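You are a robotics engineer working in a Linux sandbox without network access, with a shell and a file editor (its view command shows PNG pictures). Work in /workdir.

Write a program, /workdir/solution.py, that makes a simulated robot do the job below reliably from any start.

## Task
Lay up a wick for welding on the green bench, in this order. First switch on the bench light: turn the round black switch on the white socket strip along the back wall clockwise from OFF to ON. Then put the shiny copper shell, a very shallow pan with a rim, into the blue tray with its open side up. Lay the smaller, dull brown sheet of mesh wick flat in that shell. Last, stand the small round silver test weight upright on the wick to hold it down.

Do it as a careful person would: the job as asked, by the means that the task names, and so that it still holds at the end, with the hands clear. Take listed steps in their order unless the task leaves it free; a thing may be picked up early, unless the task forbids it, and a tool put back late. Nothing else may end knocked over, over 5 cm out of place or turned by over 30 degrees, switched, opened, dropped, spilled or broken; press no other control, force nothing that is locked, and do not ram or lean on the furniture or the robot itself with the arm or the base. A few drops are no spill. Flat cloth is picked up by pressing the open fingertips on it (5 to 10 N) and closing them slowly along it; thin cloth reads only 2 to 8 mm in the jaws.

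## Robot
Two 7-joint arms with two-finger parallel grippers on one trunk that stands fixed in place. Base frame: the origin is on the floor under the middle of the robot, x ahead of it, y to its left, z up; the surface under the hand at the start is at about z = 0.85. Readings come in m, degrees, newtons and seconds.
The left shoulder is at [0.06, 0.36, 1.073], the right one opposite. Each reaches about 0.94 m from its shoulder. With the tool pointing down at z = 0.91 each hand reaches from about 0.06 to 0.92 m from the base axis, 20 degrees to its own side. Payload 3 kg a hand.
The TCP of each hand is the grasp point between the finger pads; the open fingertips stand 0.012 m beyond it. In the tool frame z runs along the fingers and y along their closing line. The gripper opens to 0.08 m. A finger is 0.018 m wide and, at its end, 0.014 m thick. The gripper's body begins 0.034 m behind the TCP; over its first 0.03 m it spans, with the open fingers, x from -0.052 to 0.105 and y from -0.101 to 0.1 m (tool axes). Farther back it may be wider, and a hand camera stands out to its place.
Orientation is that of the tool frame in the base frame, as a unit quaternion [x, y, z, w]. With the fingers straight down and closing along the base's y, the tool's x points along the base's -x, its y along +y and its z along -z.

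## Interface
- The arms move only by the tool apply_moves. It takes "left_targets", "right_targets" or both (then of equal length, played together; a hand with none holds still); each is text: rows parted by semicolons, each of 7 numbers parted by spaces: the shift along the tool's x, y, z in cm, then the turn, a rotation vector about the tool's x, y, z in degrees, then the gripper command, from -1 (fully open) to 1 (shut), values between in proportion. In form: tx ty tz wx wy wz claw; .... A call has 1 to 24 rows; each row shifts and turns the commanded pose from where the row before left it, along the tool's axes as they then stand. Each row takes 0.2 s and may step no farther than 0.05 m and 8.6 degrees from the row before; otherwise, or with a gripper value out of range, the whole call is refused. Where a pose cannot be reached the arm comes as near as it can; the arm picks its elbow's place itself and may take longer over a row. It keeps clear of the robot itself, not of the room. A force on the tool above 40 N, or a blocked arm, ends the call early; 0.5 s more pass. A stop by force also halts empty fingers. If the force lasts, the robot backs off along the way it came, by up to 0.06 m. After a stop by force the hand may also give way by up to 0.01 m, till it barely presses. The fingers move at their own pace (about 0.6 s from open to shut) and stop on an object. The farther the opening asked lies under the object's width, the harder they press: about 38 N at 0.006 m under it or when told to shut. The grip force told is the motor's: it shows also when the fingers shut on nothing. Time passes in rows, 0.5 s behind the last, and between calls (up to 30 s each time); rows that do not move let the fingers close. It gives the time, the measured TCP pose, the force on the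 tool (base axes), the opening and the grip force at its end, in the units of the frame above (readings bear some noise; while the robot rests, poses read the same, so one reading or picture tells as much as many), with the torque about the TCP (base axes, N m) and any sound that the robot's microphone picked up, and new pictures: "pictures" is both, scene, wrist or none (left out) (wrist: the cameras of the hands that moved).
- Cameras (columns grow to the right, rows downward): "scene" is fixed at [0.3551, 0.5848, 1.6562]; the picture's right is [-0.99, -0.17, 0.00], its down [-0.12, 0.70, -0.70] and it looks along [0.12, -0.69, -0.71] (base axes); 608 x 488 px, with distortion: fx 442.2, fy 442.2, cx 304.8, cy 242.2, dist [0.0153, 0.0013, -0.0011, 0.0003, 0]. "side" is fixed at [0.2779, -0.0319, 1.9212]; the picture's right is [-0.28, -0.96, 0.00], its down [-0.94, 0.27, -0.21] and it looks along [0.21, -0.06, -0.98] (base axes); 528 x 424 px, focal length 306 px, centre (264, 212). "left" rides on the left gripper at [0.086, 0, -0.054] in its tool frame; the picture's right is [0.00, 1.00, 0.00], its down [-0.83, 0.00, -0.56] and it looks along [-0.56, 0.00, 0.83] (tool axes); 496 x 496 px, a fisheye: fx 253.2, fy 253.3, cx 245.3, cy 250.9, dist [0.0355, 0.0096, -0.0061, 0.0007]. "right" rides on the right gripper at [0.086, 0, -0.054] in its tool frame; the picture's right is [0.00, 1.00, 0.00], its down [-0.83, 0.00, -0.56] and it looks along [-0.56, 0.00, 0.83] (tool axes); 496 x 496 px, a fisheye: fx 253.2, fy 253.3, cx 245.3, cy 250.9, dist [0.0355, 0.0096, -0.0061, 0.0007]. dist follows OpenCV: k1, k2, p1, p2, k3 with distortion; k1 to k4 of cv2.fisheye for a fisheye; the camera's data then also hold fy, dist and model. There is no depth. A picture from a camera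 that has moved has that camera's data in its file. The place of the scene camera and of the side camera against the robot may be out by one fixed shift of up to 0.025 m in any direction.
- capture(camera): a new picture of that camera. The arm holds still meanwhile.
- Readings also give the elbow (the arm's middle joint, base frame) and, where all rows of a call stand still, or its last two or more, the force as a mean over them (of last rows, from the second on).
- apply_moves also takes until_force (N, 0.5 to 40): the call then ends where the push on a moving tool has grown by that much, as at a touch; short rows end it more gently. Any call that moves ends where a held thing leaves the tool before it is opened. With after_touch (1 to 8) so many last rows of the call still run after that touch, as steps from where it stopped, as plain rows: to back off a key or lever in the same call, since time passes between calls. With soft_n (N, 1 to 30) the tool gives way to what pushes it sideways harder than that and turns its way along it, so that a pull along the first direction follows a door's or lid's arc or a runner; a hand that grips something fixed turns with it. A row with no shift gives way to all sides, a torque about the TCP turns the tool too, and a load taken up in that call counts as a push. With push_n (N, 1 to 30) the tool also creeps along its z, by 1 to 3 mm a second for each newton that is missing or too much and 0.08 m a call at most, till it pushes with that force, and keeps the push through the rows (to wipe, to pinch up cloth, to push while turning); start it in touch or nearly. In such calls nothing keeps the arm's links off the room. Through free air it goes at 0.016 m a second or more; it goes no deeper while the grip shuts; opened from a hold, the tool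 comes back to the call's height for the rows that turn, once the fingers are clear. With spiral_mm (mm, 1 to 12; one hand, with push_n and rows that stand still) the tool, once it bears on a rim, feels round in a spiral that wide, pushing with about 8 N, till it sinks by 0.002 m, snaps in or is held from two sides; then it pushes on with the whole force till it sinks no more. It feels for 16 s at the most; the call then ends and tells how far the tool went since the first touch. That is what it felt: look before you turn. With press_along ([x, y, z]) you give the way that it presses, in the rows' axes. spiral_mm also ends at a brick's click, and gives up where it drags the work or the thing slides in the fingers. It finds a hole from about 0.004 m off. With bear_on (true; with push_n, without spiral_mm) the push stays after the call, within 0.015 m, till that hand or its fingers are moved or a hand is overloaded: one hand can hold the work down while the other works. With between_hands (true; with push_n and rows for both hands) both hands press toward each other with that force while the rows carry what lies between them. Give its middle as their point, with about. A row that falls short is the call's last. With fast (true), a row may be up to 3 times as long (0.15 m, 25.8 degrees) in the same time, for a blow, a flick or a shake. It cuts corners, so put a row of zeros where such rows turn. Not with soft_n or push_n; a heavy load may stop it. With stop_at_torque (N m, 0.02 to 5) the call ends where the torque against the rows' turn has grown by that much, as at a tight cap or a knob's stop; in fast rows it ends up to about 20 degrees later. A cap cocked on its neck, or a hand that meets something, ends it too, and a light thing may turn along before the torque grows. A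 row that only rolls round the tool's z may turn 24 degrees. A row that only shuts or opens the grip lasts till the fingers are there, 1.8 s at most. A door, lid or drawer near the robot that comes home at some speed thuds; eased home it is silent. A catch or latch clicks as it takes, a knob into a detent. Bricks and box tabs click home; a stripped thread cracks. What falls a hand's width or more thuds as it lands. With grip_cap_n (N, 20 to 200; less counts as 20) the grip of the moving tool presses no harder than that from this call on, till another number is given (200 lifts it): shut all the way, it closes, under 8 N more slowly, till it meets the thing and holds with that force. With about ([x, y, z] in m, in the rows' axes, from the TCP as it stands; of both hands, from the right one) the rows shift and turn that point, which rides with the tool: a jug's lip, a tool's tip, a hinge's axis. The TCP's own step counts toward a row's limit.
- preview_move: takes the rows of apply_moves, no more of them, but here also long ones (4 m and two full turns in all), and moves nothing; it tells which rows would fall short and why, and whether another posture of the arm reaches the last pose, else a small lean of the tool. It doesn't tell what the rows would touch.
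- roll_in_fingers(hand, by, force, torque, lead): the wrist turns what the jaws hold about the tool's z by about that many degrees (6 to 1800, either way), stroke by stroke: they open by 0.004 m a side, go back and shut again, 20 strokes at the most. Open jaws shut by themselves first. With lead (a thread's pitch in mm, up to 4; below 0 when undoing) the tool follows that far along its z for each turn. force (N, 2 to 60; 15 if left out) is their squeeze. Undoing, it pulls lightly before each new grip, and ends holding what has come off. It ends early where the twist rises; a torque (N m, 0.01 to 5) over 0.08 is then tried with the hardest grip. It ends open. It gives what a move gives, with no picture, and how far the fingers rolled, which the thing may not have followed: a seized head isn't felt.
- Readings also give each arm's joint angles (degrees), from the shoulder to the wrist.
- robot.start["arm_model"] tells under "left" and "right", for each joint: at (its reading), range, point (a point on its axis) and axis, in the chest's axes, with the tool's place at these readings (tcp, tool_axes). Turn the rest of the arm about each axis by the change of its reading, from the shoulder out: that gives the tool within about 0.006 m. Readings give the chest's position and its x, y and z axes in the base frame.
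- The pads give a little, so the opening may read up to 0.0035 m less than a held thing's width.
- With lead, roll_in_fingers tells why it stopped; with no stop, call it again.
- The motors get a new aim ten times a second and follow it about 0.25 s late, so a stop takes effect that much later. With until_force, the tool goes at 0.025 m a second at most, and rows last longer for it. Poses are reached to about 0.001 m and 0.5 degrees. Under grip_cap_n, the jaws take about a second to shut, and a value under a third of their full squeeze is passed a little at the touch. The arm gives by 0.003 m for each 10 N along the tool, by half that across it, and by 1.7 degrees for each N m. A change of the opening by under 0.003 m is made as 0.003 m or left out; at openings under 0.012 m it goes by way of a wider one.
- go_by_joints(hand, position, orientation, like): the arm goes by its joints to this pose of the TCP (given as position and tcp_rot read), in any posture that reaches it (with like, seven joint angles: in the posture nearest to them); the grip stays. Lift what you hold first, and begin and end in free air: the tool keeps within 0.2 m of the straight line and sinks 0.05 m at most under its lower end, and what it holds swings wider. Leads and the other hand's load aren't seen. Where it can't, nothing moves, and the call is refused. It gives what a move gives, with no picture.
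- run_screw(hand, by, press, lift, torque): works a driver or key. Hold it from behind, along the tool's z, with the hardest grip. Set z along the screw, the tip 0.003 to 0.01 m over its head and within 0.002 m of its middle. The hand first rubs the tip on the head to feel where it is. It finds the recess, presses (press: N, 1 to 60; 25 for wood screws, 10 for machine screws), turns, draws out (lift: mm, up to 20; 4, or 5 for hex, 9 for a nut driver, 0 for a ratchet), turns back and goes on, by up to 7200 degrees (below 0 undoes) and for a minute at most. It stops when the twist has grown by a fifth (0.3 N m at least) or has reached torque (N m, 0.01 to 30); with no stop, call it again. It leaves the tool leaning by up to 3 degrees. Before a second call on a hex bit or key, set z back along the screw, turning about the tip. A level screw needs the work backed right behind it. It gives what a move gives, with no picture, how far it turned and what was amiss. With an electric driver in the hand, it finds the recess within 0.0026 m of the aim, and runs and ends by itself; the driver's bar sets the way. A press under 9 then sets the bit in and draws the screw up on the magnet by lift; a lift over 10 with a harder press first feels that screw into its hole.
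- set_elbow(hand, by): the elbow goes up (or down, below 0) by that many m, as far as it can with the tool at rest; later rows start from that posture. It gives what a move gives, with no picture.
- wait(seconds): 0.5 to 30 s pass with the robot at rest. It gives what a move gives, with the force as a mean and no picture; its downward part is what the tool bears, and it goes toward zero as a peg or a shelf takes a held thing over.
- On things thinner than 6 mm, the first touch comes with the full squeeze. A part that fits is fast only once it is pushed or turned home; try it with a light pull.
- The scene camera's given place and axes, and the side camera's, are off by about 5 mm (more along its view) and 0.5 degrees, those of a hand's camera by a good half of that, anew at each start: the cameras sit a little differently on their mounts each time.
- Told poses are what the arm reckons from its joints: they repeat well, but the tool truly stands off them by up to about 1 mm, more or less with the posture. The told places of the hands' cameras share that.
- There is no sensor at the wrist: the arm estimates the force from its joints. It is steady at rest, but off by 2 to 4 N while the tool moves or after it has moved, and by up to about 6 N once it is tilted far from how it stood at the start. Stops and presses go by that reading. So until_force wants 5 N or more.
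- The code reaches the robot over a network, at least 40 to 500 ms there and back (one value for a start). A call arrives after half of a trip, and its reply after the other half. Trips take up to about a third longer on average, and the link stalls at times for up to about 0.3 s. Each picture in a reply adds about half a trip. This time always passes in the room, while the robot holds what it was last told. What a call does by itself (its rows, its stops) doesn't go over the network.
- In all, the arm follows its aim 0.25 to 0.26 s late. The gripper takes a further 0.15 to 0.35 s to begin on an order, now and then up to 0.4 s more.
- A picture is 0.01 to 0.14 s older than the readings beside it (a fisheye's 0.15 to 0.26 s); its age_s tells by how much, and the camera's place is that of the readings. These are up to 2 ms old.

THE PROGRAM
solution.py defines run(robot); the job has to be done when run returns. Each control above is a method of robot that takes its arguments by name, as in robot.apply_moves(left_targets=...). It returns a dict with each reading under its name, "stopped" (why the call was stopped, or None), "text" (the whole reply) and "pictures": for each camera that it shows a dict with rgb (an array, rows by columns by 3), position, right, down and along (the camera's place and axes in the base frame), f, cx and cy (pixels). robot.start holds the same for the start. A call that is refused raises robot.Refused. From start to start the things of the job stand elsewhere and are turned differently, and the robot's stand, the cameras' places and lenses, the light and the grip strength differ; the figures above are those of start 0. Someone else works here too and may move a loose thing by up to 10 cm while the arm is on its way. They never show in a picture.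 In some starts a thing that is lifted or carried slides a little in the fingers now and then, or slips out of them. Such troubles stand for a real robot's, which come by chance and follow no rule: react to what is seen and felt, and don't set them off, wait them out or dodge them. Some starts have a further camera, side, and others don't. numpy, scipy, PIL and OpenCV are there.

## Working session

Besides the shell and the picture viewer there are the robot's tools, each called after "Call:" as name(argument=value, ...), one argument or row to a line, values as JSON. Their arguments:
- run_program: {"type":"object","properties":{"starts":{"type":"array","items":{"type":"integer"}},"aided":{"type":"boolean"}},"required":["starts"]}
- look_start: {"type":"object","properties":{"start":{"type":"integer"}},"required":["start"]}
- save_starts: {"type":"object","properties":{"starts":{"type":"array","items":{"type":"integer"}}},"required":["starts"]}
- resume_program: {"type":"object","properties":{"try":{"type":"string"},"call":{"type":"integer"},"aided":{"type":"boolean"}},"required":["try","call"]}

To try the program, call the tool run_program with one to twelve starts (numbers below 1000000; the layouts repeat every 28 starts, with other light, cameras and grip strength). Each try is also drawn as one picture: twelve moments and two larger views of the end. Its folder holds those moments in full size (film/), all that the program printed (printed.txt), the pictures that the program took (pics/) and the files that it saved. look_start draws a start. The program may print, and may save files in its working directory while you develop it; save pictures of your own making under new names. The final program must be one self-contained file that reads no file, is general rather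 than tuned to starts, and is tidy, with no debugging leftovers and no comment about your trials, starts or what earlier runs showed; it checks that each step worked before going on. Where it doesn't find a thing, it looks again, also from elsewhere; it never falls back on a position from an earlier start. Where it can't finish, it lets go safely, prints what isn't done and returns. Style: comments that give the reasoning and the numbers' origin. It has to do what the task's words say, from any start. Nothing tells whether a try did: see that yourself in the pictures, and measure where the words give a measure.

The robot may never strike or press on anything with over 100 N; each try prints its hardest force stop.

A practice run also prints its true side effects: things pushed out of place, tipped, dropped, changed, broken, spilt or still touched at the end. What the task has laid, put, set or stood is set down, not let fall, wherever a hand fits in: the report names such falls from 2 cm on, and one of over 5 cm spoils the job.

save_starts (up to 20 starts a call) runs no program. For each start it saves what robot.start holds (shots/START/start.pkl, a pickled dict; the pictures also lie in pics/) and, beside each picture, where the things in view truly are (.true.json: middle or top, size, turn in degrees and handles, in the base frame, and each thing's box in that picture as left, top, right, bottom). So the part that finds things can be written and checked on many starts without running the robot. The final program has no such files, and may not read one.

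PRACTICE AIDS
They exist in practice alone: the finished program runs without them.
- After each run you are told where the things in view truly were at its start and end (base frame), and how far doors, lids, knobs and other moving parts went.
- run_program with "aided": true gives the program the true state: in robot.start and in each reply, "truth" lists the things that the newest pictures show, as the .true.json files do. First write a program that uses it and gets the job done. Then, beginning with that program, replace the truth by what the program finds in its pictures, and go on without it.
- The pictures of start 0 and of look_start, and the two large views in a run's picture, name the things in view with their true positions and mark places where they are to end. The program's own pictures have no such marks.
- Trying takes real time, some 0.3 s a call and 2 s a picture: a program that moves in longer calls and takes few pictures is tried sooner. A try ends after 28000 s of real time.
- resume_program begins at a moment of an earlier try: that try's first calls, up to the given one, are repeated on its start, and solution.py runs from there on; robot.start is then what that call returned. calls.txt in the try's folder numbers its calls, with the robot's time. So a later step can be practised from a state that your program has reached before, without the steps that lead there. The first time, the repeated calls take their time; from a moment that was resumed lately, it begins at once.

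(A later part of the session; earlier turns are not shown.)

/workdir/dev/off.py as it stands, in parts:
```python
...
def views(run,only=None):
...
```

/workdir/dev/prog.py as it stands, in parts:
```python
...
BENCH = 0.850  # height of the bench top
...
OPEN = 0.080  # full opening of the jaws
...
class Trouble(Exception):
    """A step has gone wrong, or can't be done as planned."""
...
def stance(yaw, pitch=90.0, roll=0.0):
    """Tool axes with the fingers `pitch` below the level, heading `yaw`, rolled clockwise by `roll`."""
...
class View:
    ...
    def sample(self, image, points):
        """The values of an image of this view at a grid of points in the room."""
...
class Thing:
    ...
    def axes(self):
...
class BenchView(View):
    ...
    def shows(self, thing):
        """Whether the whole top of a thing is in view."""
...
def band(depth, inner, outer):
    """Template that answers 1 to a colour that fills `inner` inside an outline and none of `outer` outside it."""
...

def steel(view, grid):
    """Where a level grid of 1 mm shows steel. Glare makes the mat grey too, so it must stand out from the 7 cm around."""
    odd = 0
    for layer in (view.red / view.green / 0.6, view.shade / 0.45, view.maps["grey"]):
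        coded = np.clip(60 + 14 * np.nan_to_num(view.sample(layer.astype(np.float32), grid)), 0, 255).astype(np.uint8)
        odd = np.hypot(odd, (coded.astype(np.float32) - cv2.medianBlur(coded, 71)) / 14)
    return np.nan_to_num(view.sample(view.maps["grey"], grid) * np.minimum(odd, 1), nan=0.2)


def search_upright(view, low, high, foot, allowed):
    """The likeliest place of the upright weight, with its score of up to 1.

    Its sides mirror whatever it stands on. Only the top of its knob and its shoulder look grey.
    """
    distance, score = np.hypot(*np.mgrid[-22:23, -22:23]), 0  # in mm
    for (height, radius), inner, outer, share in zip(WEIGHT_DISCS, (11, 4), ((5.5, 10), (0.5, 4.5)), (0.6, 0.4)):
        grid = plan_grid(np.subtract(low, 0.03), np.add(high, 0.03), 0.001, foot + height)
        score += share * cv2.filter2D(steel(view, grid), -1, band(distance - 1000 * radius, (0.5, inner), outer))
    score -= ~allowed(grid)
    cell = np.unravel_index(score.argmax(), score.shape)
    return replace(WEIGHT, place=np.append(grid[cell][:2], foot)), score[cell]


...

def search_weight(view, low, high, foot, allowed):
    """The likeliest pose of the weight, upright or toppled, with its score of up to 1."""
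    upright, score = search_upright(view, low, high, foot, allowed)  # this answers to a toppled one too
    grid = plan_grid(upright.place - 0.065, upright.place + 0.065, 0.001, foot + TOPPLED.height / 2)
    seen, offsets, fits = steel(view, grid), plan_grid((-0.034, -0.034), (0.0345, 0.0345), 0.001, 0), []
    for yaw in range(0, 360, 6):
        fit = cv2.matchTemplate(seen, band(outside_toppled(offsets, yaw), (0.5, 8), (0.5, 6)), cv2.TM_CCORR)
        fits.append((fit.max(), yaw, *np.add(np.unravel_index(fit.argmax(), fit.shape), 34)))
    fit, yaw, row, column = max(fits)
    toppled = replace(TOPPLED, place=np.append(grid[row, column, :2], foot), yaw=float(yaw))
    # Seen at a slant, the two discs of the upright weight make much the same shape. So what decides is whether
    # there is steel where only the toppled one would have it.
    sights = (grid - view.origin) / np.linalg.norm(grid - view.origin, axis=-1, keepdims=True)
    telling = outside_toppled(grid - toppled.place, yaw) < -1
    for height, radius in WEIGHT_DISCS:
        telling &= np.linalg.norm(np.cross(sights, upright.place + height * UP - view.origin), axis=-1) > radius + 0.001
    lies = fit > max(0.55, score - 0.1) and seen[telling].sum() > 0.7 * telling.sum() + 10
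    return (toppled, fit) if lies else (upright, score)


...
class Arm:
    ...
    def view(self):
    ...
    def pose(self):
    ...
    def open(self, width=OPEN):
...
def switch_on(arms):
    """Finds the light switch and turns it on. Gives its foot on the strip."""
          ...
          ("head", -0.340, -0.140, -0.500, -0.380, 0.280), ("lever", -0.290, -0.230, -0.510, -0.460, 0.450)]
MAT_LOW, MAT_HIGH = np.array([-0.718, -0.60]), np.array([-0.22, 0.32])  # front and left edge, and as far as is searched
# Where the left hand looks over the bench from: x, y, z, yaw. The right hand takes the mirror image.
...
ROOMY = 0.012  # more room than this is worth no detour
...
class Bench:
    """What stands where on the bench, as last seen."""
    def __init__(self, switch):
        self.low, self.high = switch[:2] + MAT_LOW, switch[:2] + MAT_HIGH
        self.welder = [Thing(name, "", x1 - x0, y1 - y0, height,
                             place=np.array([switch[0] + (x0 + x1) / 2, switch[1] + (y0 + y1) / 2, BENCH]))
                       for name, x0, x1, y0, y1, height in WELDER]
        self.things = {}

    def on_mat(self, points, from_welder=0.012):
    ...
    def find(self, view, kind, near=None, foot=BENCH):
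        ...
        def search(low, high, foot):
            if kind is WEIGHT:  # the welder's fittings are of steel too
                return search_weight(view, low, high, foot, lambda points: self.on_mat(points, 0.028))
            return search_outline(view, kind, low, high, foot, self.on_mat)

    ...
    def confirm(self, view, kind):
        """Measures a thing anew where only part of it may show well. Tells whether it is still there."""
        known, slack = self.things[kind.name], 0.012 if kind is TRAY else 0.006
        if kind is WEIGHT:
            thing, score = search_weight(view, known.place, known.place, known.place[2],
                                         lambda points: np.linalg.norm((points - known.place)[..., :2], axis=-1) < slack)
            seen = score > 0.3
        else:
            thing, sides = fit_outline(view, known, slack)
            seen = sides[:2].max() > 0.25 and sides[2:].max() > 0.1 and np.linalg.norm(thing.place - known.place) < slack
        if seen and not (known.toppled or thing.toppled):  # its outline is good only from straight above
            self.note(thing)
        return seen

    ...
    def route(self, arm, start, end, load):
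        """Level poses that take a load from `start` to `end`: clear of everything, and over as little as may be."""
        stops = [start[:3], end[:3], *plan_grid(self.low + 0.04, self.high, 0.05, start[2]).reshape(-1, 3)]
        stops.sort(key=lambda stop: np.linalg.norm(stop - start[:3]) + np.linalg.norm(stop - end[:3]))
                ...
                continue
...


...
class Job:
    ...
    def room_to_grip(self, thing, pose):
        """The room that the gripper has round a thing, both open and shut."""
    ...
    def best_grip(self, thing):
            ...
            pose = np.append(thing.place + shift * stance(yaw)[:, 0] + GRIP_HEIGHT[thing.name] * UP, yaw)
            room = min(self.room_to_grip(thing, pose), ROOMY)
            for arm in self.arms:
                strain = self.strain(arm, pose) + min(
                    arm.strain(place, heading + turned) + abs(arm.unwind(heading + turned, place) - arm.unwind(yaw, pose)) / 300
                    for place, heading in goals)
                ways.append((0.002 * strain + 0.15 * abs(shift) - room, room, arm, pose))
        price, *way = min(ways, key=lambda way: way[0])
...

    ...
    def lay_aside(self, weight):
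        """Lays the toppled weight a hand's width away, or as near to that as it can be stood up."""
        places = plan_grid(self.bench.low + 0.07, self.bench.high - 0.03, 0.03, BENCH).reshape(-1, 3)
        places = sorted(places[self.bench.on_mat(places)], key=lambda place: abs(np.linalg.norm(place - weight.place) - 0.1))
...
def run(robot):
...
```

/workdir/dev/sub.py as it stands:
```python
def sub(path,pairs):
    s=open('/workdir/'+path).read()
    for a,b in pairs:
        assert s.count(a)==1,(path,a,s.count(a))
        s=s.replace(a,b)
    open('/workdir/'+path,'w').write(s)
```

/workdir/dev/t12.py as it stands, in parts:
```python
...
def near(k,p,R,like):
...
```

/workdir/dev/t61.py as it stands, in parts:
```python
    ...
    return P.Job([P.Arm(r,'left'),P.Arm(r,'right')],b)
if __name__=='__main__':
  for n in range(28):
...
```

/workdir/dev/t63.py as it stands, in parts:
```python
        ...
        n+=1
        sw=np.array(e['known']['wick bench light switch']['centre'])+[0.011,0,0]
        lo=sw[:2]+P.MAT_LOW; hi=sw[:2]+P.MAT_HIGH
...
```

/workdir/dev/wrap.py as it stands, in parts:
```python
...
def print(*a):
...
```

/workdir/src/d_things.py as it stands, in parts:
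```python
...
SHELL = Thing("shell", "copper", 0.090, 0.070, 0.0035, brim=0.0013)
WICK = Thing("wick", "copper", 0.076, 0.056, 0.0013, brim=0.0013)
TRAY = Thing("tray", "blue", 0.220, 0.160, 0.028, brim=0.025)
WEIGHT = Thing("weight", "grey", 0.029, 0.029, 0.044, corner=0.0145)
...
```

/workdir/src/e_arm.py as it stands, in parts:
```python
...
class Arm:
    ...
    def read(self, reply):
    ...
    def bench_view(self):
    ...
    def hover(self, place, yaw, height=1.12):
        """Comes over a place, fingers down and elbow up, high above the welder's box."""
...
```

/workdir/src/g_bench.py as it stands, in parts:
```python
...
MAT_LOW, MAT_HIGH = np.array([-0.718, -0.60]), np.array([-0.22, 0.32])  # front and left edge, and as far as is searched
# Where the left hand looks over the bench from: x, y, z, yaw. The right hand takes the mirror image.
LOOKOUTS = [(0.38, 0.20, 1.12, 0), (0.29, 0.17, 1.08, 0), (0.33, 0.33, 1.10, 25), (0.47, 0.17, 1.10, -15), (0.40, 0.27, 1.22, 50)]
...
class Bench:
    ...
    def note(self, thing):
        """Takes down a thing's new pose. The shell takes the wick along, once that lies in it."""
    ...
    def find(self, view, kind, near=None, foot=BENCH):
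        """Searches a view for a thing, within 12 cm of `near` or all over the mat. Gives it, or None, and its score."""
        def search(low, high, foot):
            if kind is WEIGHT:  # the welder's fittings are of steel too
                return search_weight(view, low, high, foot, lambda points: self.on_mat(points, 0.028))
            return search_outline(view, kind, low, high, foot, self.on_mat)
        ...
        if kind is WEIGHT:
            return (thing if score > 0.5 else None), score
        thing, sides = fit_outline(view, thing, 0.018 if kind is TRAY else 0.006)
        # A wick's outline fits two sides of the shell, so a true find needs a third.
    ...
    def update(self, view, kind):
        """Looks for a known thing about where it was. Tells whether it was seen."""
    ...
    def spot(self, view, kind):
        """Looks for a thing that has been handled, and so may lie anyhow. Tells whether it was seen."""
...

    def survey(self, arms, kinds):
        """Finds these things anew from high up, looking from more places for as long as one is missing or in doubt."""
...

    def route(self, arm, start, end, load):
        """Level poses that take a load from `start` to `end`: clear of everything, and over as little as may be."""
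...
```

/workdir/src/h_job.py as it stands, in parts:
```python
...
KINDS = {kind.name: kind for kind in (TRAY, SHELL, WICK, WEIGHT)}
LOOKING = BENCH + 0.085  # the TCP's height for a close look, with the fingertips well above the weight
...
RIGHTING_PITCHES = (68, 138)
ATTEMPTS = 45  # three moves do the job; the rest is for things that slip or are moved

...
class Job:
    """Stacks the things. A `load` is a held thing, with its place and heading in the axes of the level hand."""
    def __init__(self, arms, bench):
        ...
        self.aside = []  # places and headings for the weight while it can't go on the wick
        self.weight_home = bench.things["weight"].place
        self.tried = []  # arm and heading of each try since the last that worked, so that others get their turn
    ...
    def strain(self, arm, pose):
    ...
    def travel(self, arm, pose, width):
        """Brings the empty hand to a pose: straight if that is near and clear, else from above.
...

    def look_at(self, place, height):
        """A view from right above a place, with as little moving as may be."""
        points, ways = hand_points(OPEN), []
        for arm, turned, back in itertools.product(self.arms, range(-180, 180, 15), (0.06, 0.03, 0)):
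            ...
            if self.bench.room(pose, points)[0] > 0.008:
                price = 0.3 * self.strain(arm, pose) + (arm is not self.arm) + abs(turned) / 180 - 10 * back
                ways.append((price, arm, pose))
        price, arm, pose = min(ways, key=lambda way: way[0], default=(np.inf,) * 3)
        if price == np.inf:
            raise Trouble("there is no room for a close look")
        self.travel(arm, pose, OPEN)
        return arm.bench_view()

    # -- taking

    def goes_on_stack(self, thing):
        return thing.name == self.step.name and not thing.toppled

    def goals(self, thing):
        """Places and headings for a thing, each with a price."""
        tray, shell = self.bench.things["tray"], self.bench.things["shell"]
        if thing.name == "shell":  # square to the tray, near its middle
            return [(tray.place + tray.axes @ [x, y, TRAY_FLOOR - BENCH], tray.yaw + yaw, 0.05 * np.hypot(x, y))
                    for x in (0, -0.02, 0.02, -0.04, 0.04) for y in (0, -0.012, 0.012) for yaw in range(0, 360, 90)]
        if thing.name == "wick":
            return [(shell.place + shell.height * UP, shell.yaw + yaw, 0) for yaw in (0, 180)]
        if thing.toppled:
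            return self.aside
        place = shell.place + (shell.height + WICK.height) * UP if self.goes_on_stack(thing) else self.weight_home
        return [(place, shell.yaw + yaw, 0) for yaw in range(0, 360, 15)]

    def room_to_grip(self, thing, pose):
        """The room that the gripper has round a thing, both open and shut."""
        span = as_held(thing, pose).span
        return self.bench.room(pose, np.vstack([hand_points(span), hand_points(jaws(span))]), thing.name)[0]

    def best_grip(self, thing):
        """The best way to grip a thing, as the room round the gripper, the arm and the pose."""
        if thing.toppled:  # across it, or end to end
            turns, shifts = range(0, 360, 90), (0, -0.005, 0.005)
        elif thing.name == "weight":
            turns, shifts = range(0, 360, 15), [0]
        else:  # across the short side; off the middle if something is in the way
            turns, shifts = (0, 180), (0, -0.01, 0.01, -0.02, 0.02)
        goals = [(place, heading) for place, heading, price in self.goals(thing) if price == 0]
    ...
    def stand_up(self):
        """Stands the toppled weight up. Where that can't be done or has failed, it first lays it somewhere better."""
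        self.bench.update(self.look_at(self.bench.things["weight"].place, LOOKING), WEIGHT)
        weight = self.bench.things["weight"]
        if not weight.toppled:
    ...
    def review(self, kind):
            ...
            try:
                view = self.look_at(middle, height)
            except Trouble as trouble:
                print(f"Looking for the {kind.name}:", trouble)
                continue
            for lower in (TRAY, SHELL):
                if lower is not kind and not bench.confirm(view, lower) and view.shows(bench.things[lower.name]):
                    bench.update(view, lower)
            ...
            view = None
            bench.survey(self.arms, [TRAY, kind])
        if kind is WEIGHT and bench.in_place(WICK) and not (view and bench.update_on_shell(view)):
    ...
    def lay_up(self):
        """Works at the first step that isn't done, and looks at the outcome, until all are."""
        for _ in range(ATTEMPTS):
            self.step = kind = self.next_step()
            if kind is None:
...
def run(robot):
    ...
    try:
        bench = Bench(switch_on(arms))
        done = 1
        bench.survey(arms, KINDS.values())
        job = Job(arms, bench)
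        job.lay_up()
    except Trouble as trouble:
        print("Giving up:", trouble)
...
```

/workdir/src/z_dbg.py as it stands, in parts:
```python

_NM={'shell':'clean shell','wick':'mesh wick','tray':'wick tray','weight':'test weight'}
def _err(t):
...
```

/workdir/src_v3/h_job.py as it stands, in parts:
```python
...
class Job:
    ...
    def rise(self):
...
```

View /workdir/dev/m.png

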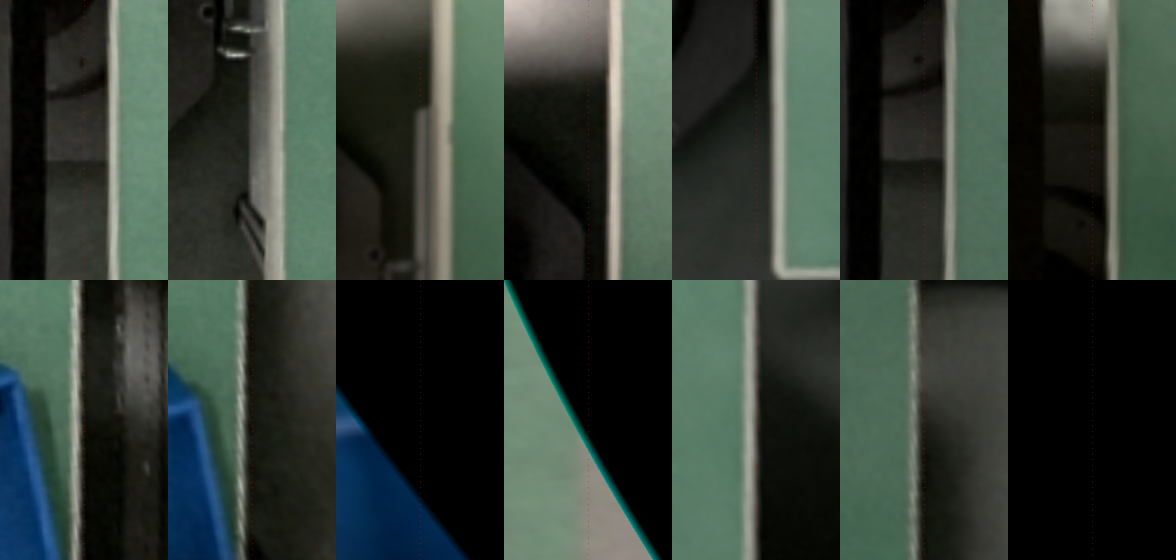

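```bash
cd /workdir; cp dev/prog.py dev/prog_old.py; python - <<'E'
import sys; sys.path.insert(0,'dev')
from sub import sub
sub('src/d_things.py',[
('''def steel(view, grid):
    """Where a level grid of 1 mm shows steel. Glare makes the mat grey too, so it must stand out from the 7 cm around."""
    odd = 0
''','''def steel(view, grid, corner):
    """Where a level grid of 1 mm shows steel in front of the mat, whose front left corner is given.

    The floor beyond the mat is grey too. So is glare on the mat, and steel must stand out from the 7 cm around.
    """
    behind = view.origin + (grid - view.origin) * (BENCH - view.origin[2]) / (grid[..., 2:] - view.origin[2])
    backed, odd = (behind[..., 0] > corner[0] + 0.002) & (behind[..., 1] < corner[1] - 0.002), 0
'''),
('''view.sample(view.maps["grey"], grid) * np.minimum(odd, 1), nan=0.2)''','''view.sample(view.maps["grey"], grid) * np.minimum(odd, 1), nan=0.2) * backed'''),
('def search_upright(view, low, high, foot, allowed):','def search_upright(view, low, high, foot, allowed, corner):'),
('''        score += share * cv2.filter2D(steel(view, grid), -1, band(distance - 1000 * radius, (0.5, inner), outer))
''','''        template = band(distance - 1000 * radius, (0.5, inner), outer)
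        score += share * cv2.filter2D(steel(view, grid, corner), -1, template)
'''),
('def search_weight(view, low, high, foot, allowed):','def search_weight(view, low, high, foot, allowed, corner):'),
('search_upright(view, low, high, foot, allowed)  #','search_upright(view, low, high, foot, allowed, corner)  #'),
('''    seen, offsets, fits = steel(view, grid), plan''','''    seen, offsets, fits = steel(view, grid, corner), plan'''),
])
sub('src/g_bench.py',[
('np.array([-0.718, -0.60]), np.array([-0.22, 0.32])','np.array([-0.706, -0.60]), np.array([-0.22, 0.316])'),
('''switch[:2] + MAT_HIGH
''','''switch[:2] + MAT_HIGH
        self.corner = self.low[0], self.high[1]
'''),
('lambda points: self.on_mat(points, 0.028))','lambda points: self.on_mat(points, 0.028), self.corner)'),
('''            thing, score = search_weight(view, known.place, known.place, known.place[2],
                                         lambda points: np.linalg.norm((points - known.place)[..., :2], axis=-1) < slack)
''','''            def near(points):
                return np.linalg.norm((points - known.place)[..., :2], axis=-1) < slack

            thing, score = search_weight(view, known.place, known.place, known.place[2], near, self.corner)
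'''),
('self.low + 0.04, self.high, 0.05','self.low + 0.03, self.high, 0.05')])
sub('src/h_job.py',[
('self.bench.low + 0.07','self.bench.low + 0.06'),
('''            room = min(self.room_to_grip(thing, pose), ROOMY)
''','''            room = min(self.room_to_grip(thing, pose), ROOMY)
            # The camera sees the weight's top in front of what lies up to 7 cm ahead, and that should be the mat.
            blind = thing.name == "weight" and not self.bench.on_mat(pose[:3] - 0.07 * stance(yaw)[:, 0], -np.inf)
'''),
('0.002 * strain + 0.15 * abs(shift) - room','0.002 * strain + 0.004 * blind + 0.15 * abs(shift) - room')])
E
sh dev/build.sh src/z_dbg.py; cat > dev/t64.py <<'E'
from off import *
import glob,time,pickle
import prog_old as O
from multiprocessing import Pool
def job(run):
  out=[]
  for e,a,v in views(run):
    t=e['known'].get('test weight')
    if not t or a.position[2]<1.05 or a.axes[2,2]>-0.99 or 'wick bench light switch' not in e['known']: continue
    c=np.array(t['centre'])
    if c[2]>0.873 : continue
    sw=np.array(e['known']['wick bench light switch']['centre'])+[0.011,0,0]; b=P.Bench(sw); bo=O.Bench(sw)
    vis=v.shows(P.replace(P.WEIGHT,place=np.array([*c[:2],0.85])))
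    u,s=P.search_upright(v,b.low,b.high,0.85,lambda p:b.on_mat(p,0.028),b.corner)
    f,sf=P.search_upright(v,b.low,b.high,0.85,lambda p:b.on_mat(p,0.028)&(np.linalg.norm((p-c)[...,:2],axis=-1)>0.04),b.corner)
    uo,so=O.search_upright(v,bo.low,bo.high,0.85,lambda p:bo.on_mat(p,0.028))
    out.append((run[-13:],e['i'],vis,t['tilt'],c[0]-b.low[0],np.linalg.norm((u.place-c)[:2])*1000,s,so,sf,*f.place[:2]))
    if len(out)>=(10 if '2817' in run else 4): break
  return out
if __name__=='__main__':
  R=sum(Pool(2).map(job,sorted(glob.glob('../runs/02[0-9]*')+glob.glob('../runs/01[5678]*'))),[])
  pickle.dump(R,open('t64.pkl','wb'))
  f=lambda r: print(*r[:4],'edge%.3f e%.0f new %.2f old %.2f false %.2f at %.3f %.3f'%r[4:])
  U=[r for r in R if r[2] and r[3]<20]; print(len(R),len(U))
  for r in sorted(U,key=lambda r:r[6])[:22]: f(r)
  print()
  for r in sorted(R,key=lambda r:-r[8])[:10]: f(r)
  print()
  for r in R:
      if '2817' in r[0]: f(r)
E
cd dev; time python t64.py
```

```text
multiprocessing.pool.RemoteTraceback: 
"""
Traceback (most recent call last):
  File "/workdir/dev/t64.py", line 7, in job
    for e,a,v in views(run):
                 ~~~~~^^^^^
  File "/workdir/dev/off.py", line 14, in views
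    for side,e,p in pics(run):
                    ~~~~^^^^^
  File "/workdir/dev/log.py", line 4, in pics
    L=pickle.load(open(run+'/log.pkl','rb')); out=[]
                  ~~~~^^^^^^^^^^^^^^^^^^^^^
FileNotFoundError: [Errno 2] No such file or directory: '../runs/023_start1024/log.pkl'
"""

The above exception was the direct cause of the following exception:

Traceback (most recent call last):
  File "/workdir/dev/t64.py", line 21, in <module>
    R=sum(Pool(2).map(job,sorted(glob.glob('../runs/02[0-9]*')+glob.glob('../runs/01[5678]*'))),[])
          ~~~~~~~~~~~^^^^^^^^^^^^^^^^^^^^^^^^^^^^^^^^^^^^^^^^^^^^^^^^^^^^^^^^^^^^^^^^^^^^^^^^^^
FileNotFoundError: [Errno 2] No such file or directory: '../runs/023_start1024/log.pkl'

real	3m54.020s
user	6m26.755s
sys	0m18.295s
```

```bash
cd /workdir/dev; sed -i "s#  out=\[\]#  out=[]\n  if '023_' in run: return out#" t64.py; time OMP_NUM_THREADS=1 python t64.py
```

```text
173 114
028_start2817 37 True 0 edge0.008 e30 new 0.43 old 0.40 false 0.40 at 0.375 -0.265
s/022_start20 4 True 0 edge0.157 e27 new 0.43 old 0.43 false 0.34 at 0.407 -0.087
028_start2817 45 True 0 edge0.008 e321 new 0.46 old 0.46 false 0.46 at 0.563 -0.054
s/017_start20 27 True 0 edge0.157 e25 new 0.46 old 0.46 false 0.33 at 0.407 -0.087
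028_start2817 43 True 0 edge0.008 e423 new 0.46 old 0.46 false 0.46 at 0.665 -0.026
s/017_start17 29 True 0 edge0.008 e11 new 0.46 old 0.43 false 0.42 at 0.436 -0.292
s/017_start17 53 True 0 edge0.008 e11 new 0.47 old 0.45 false 0.24 at 0.385 -0.100
s/021_start20 27 True 0 edge0.157 e26 new 0.47 old 0.47 false 0.33 at 0.407 -0.087
028_start2817 29 True 0 edge0.008 e14 new 0.47 old 0.44 false 0.44 at 0.438 -0.297
ns/022_start1 6 True 0 edge0.023 e6 new 0.47 old 0.42 false 0.42 at 0.688 -0.034
028_start2817 35 True 0 edge0.008 e24 new 0.49 old 0.44 false 0.44 at 0.377 -0.318
s/018_start18 4 True 0 edge0.070 e3 new 0.55 old 0.55 false 0.22 at 0.365 -0.244
s/022_start18 4 True 0 edge0.070 e3 new 0.56 old 0.56 false 0.23 at 0.364 -0.244
028_start2817 33 True 0 edge0.008 e2 new 0.57 old 0.48 false 0.40 at 0.360 -0.336
028_start2817 31 True 0 edge0.008 e1 new 0.59 old 0.43 false 0.41 at 0.530 -0.088
ns/016_start4 2 True 0 edge0.239 e6 new 0.61 old 0.61 false 0.50 at 0.274 0.108
ns/018_start4 2 True 0 edge0.239 e7 new 0.61 old 0.61 false 0.51 at 0.273 0.108
s/018_start15 2 True 0 edge0.089 e3 new 0.63 old 0.63 false 0.41 at 0.544 -0.058
027_start2800 29 True 0 edge0.069 e3 new 0.64 old 0.64 false 0.42 at 0.408 -0.247
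s/017_start18 27 True 0 edge0.070 e4 new 0.64 old 0.64 false 0.22 at 0.365 -0.244
028_start2814 29 True 0 edge0.200 e4 new 0.65 old 0.65 false 0.52 at 0.547 -0.106
s/018_start13 2 True 0 edge0.263 e2 new 0.65 old 0.65 false 0.54 at 0.549 -0.104

s/015_start13 29 True 0 edge0.263 e3 new 0.66 old 0.66 false 0.55 at 0.549 -0.104
s/017_start18 29 True 0 edge0.070 e1 new 0.89 old 0.89 false 0.54 at 0.551 -0.105
s/016_start13 2 True 0 edge0.263 e2 new 0.65 old 0.65 false 0.54 at 0.549 -0.103
s/018_start13 2 True 0 edge0.263 e2 new 0.65 old 0.65 false 0.54 at 0.549 -0.104
ns/022_start6 2 True 0 edge0.105 e3 new 0.95 old 0.95 false 0.54 at 0.547 -0.102
ns/022_start6 28 True 90 edge0.165 e15 new 0.67 old 0.67 false 0.53 at 0.547 -0.102
ns/016_start6 2 True 0 edge0.105 e3 new 0.95 old 0.95 false 0.53 at 0.548 -0.103
ns/026_start8 29 True 0 edge0.029 e0 new 0.66 old 0.66 false 0.53 at 0.412 -0.219
s/017_start19 29 True 0 edge0.064 e2 new 0.96 old 0.96 false 0.52 at 0.546 -0.107
ns/021_start7 190 True 0 edge0.223 e1 new 0.70 old 0.70 false 0.52 at 0.594 -0.104

028_start2817 27 False 0 edge0.008 e18 new 0.41 old 0.45 false 0.37 at 0.546 -0.057
028_start2817 29 True 0 edge0.008 e14 new 0.47 old 0.44 false 0.44 at 0.438 -0.297
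028_start2817 31 True 0 edge0.008 e1 new 0.59 old 0.43 false 0.41 at 0.530 -0.088
028_start2817 33 True 0 edge0.008 e2 new 0.57 old 0.48 false 0.40 at 0.360 -0.336
028_start2817 35 True 0 edge0.008 e24 new 0.49 old 0.44 false 0.44 at 0.377 -0.318
028_start2817 37 True 0 edge0.008 e30 new 0.43 old 0.40 false 0.40 at 0.375 -0.265
028_start2817 39 False 0 edge0.008 e112 new 0.19 old 0.49 false 0.19 at 0.313 0.046
028_start2817 41 False 0 edge0.008 e366 new 0.27 old 0.32 false 0.27 at 0.451 -0.341
028_start2817 43 True 0 edge0.008 e423 new 0.46 old 0.46 false 0.46 at 0.665 -0.026
028_start2817 45 True 0 edge0.008 e321 new 0.46 old 0.46 false 0.46 at 0.563 -0.054
real	3m50.922s
user	7m1.447s
sys	0m19.756s
```

```bash
cd /workdir; python - <<'E'
import sys,re; sys.path.insert(0,'dev')
from sub import sub
s=open('src/d_things.py').read()
s=s.replace('foot, allowed, corner)','foot, allowed, on_mat)').replace('grid, corner)','grid, on_mat)')
open('src/d_things.py','w').write(s)
sub('src/d_things.py',[
('''in front of the mat, whose front left corner is given.

    The floor beyond the mat is grey too. So is glare on the mat, and steel must stand out from the 7 cm around.
    """
    behind = view.origin + (grid - view.origin) * (BENCH - view.origin[2]) / (grid[..., 2:] - view.origin[2])
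    backed, odd = (behind[..., 0] > corner[0] + 0.002) & (behind[..., 1] < corner[1] - 0.002), 0
''','''in front of the mat.

    The floor and the welder are grey too. So is glare on the mat, and steel must stand out from the 7 cm around.
    """
    behind = view.origin + (grid - view.origin) * (BENCH - view.origin[2]) / (grid[..., 2:] - view.origin[2])
    odd = 0
'''),
('nan=0.2) * backed','nan=0.2) * on_mat(behind)')])
s=open('src/g_bench.py').read()
a=s.index('    def survey('); b=s.index('    def route(')
s=s[:a]+s[b:]
a=s.index('# Where the left hand looks'); b=s.index('ROOMY =')
look=s[a:b]; s=s[:a]+s[b:]
open('src/g_bench.py','w').write(s)
sub('src/g_bench.py',[
('np.array([-0.706, -0.60]), np.array([-0.22, 0.316])','np.array([-0.704, -0.60]), np.array([-0.22, 0.314])'),
('''        self.corner = self.low[0], self.high[1]
''',''),
('''            if kind is WEIGHT:  # the welder's fittings are of steel too
''','''            if kind is WEIGHT:
'''),
('0.028), self.corner)','0.028), self.on_mat)'),('near, self.corner)','near, self.on_mat)'),
('''            return (thing if score > 0.5 else None), score
''','''            return (thing if score > (0.4 if near is None else 0.5) else None), score
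''')])
sub('src/h_job.py',[
('ATTEMPTS = 45',look+'SURE = 0.65  # from high up and at a slant, the weight may score less than this, and a glint up to 0.55\nATTEMPTS = 45'),
('self.weight_home = bench.things["weight"].place','self.weight_home = None  # where the weight stood at first'),
('''                price = 0.3 * self.strain(arm, pose) + (arm is not self.arm) + abs(turned) / 180 - 10 * back
                ways.append((price, arm, pose))
''','''                price = 0.3 * self.strain(arm, pose) + (arm is not self.arm) + abs(turned) / 180 - 10 * back
                ways.append((price + self.faces_floor(place, yaw), arm, pose))
'''),
('''            # The camera sees the weight's top in front of what lies up to 7 cm ahead, and that should be the mat.
            blind = thing.name == "weight" and not self.bench.on_mat(pose[:3] - 0.07 * stance(yaw)[:, 0], -np.inf)
''','''            blind = thing.name == "weight" and self.faces_floor(thing.place, yaw)
'''),
('''    def look_at(self, place, height):
''','''    def faces_floor(self, place, yaw):
        """Whether a hand of this heading would see the weight's top against the floor. It shows up to 7 cm ahead."""
        return not self.bench.on_mat(place - 0.07 * stance(yaw)[:, 0], from_welder=-np.inf)

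    def look_at(self, place, height):
'''),
('''        """A view from right above a place, with as little moving as may be."""
''','''        """A view from right above a place, with as little moving as may be. None if there is no room for the hand."""
'''),
('''        if price == np.inf:
            raise Trouble("there is no room for a close look")
        self.travel(arm, pose, OPEN)
        return arm.bench_view()
''','''        if price == np.inf:
            return None
        try:
            self.travel(arm, pose, OPEN)
        except Trouble as trouble:
            print("On the way to a close look:", trouble)
            return None
        return arm.bench_view()

    def survey(self, kinds):
        """Finds these things anew from high up, looking from more places for as long as one is missing or in doubt."""
        bench, scores = self.bench, dict.fromkeys(kinds, 0)
        for x, y, height, yaw in LOOKOUTS:
            views = []
            for arm in self.arms:
                arm.rise()
            for arm in sorted(self.arms, key=lambda arm: -arm.sign * arm.position[1]):  # the one in the way first
                arm.opening = OPEN
                arm.hover([x, -arm.sign * y], arm.sign * yaw, height)
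                views.append(arm.bench_view())
            for kind in [kind for kind in kinds if scores[kind] < SURE]:
                for thing, score in sorted((bench.find(view, kind) for view in views), key=lambda find: -find[1]):
                    if thing and max(score, scores[kind]) < SURE:
                        close = "tray" in bench.things and self.look_at(thing.place, LOOKING + 0.085)
                        thing, score = bench.find(close, kind, thing.place, thing.place[2]) if close else (None, 0)
                    if thing and score > scores[kind]:
                        scores[kind] = score
                        bench.note(thing)
                handled = kind in (SHELL, WICK) and kind.name in bench.things
                if handled and not scores[kind] and any(bench.spot(view, kind) for view in views):
                    scores[kind] = SURE
            if min(scores.values()) >= SURE:
                break
        if not all(scores.values()):
            raise Trouble("not found: " + ", ".join(kind.name for kind in kinds if not scores[kind]))
'''),
('''        self.bench.update(self.look_at(self.bench.things["weight"].place, LOOKING), WEIGHT)
''','''        view = self.look_at(self.bench.things["weight"].place, LOOKING)
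        if view:
            self.bench.update(view, WEIGHT)
'''),
('''            try:
                view = self.look_at(middle, height)
            except Trouble as trouble:
                print(f"Looking for the {kind.name}:", trouble)
                continue
''','''            view = self.look_at(middle, height)
            if not view:
                continue
'''),
('bench.survey(self.arms, [TRAY, kind])','self.survey([TRAY, kind])'),
('''        for _ in range(ATTEMPTS):
''','''        self.weight_home = self.bench.things["weight"].place
        for _ in range(ATTEMPTS):
'''),
('''        bench = Bench(switch_on(arms))
        done = 1
        bench.survey(arms, KINDS.values())
        job = Job(arms, bench)
        job.lay_up()
''','''        job = Job(arms, Bench(switch_on(arms)))
        done = 1
        job.survey(KINDS.values())
        job.lay_up()
'''),
('''    if job:
        done +=''','''    if job and job.weight_home is not None:
        done +='''),
])
E
sh dev/build.sh src/z_dbg.py; python -c "import solution"; grep -n "arm.opening = OPEN" src/h_job.py
```

```text
113:                arm.opening = OPEN
```

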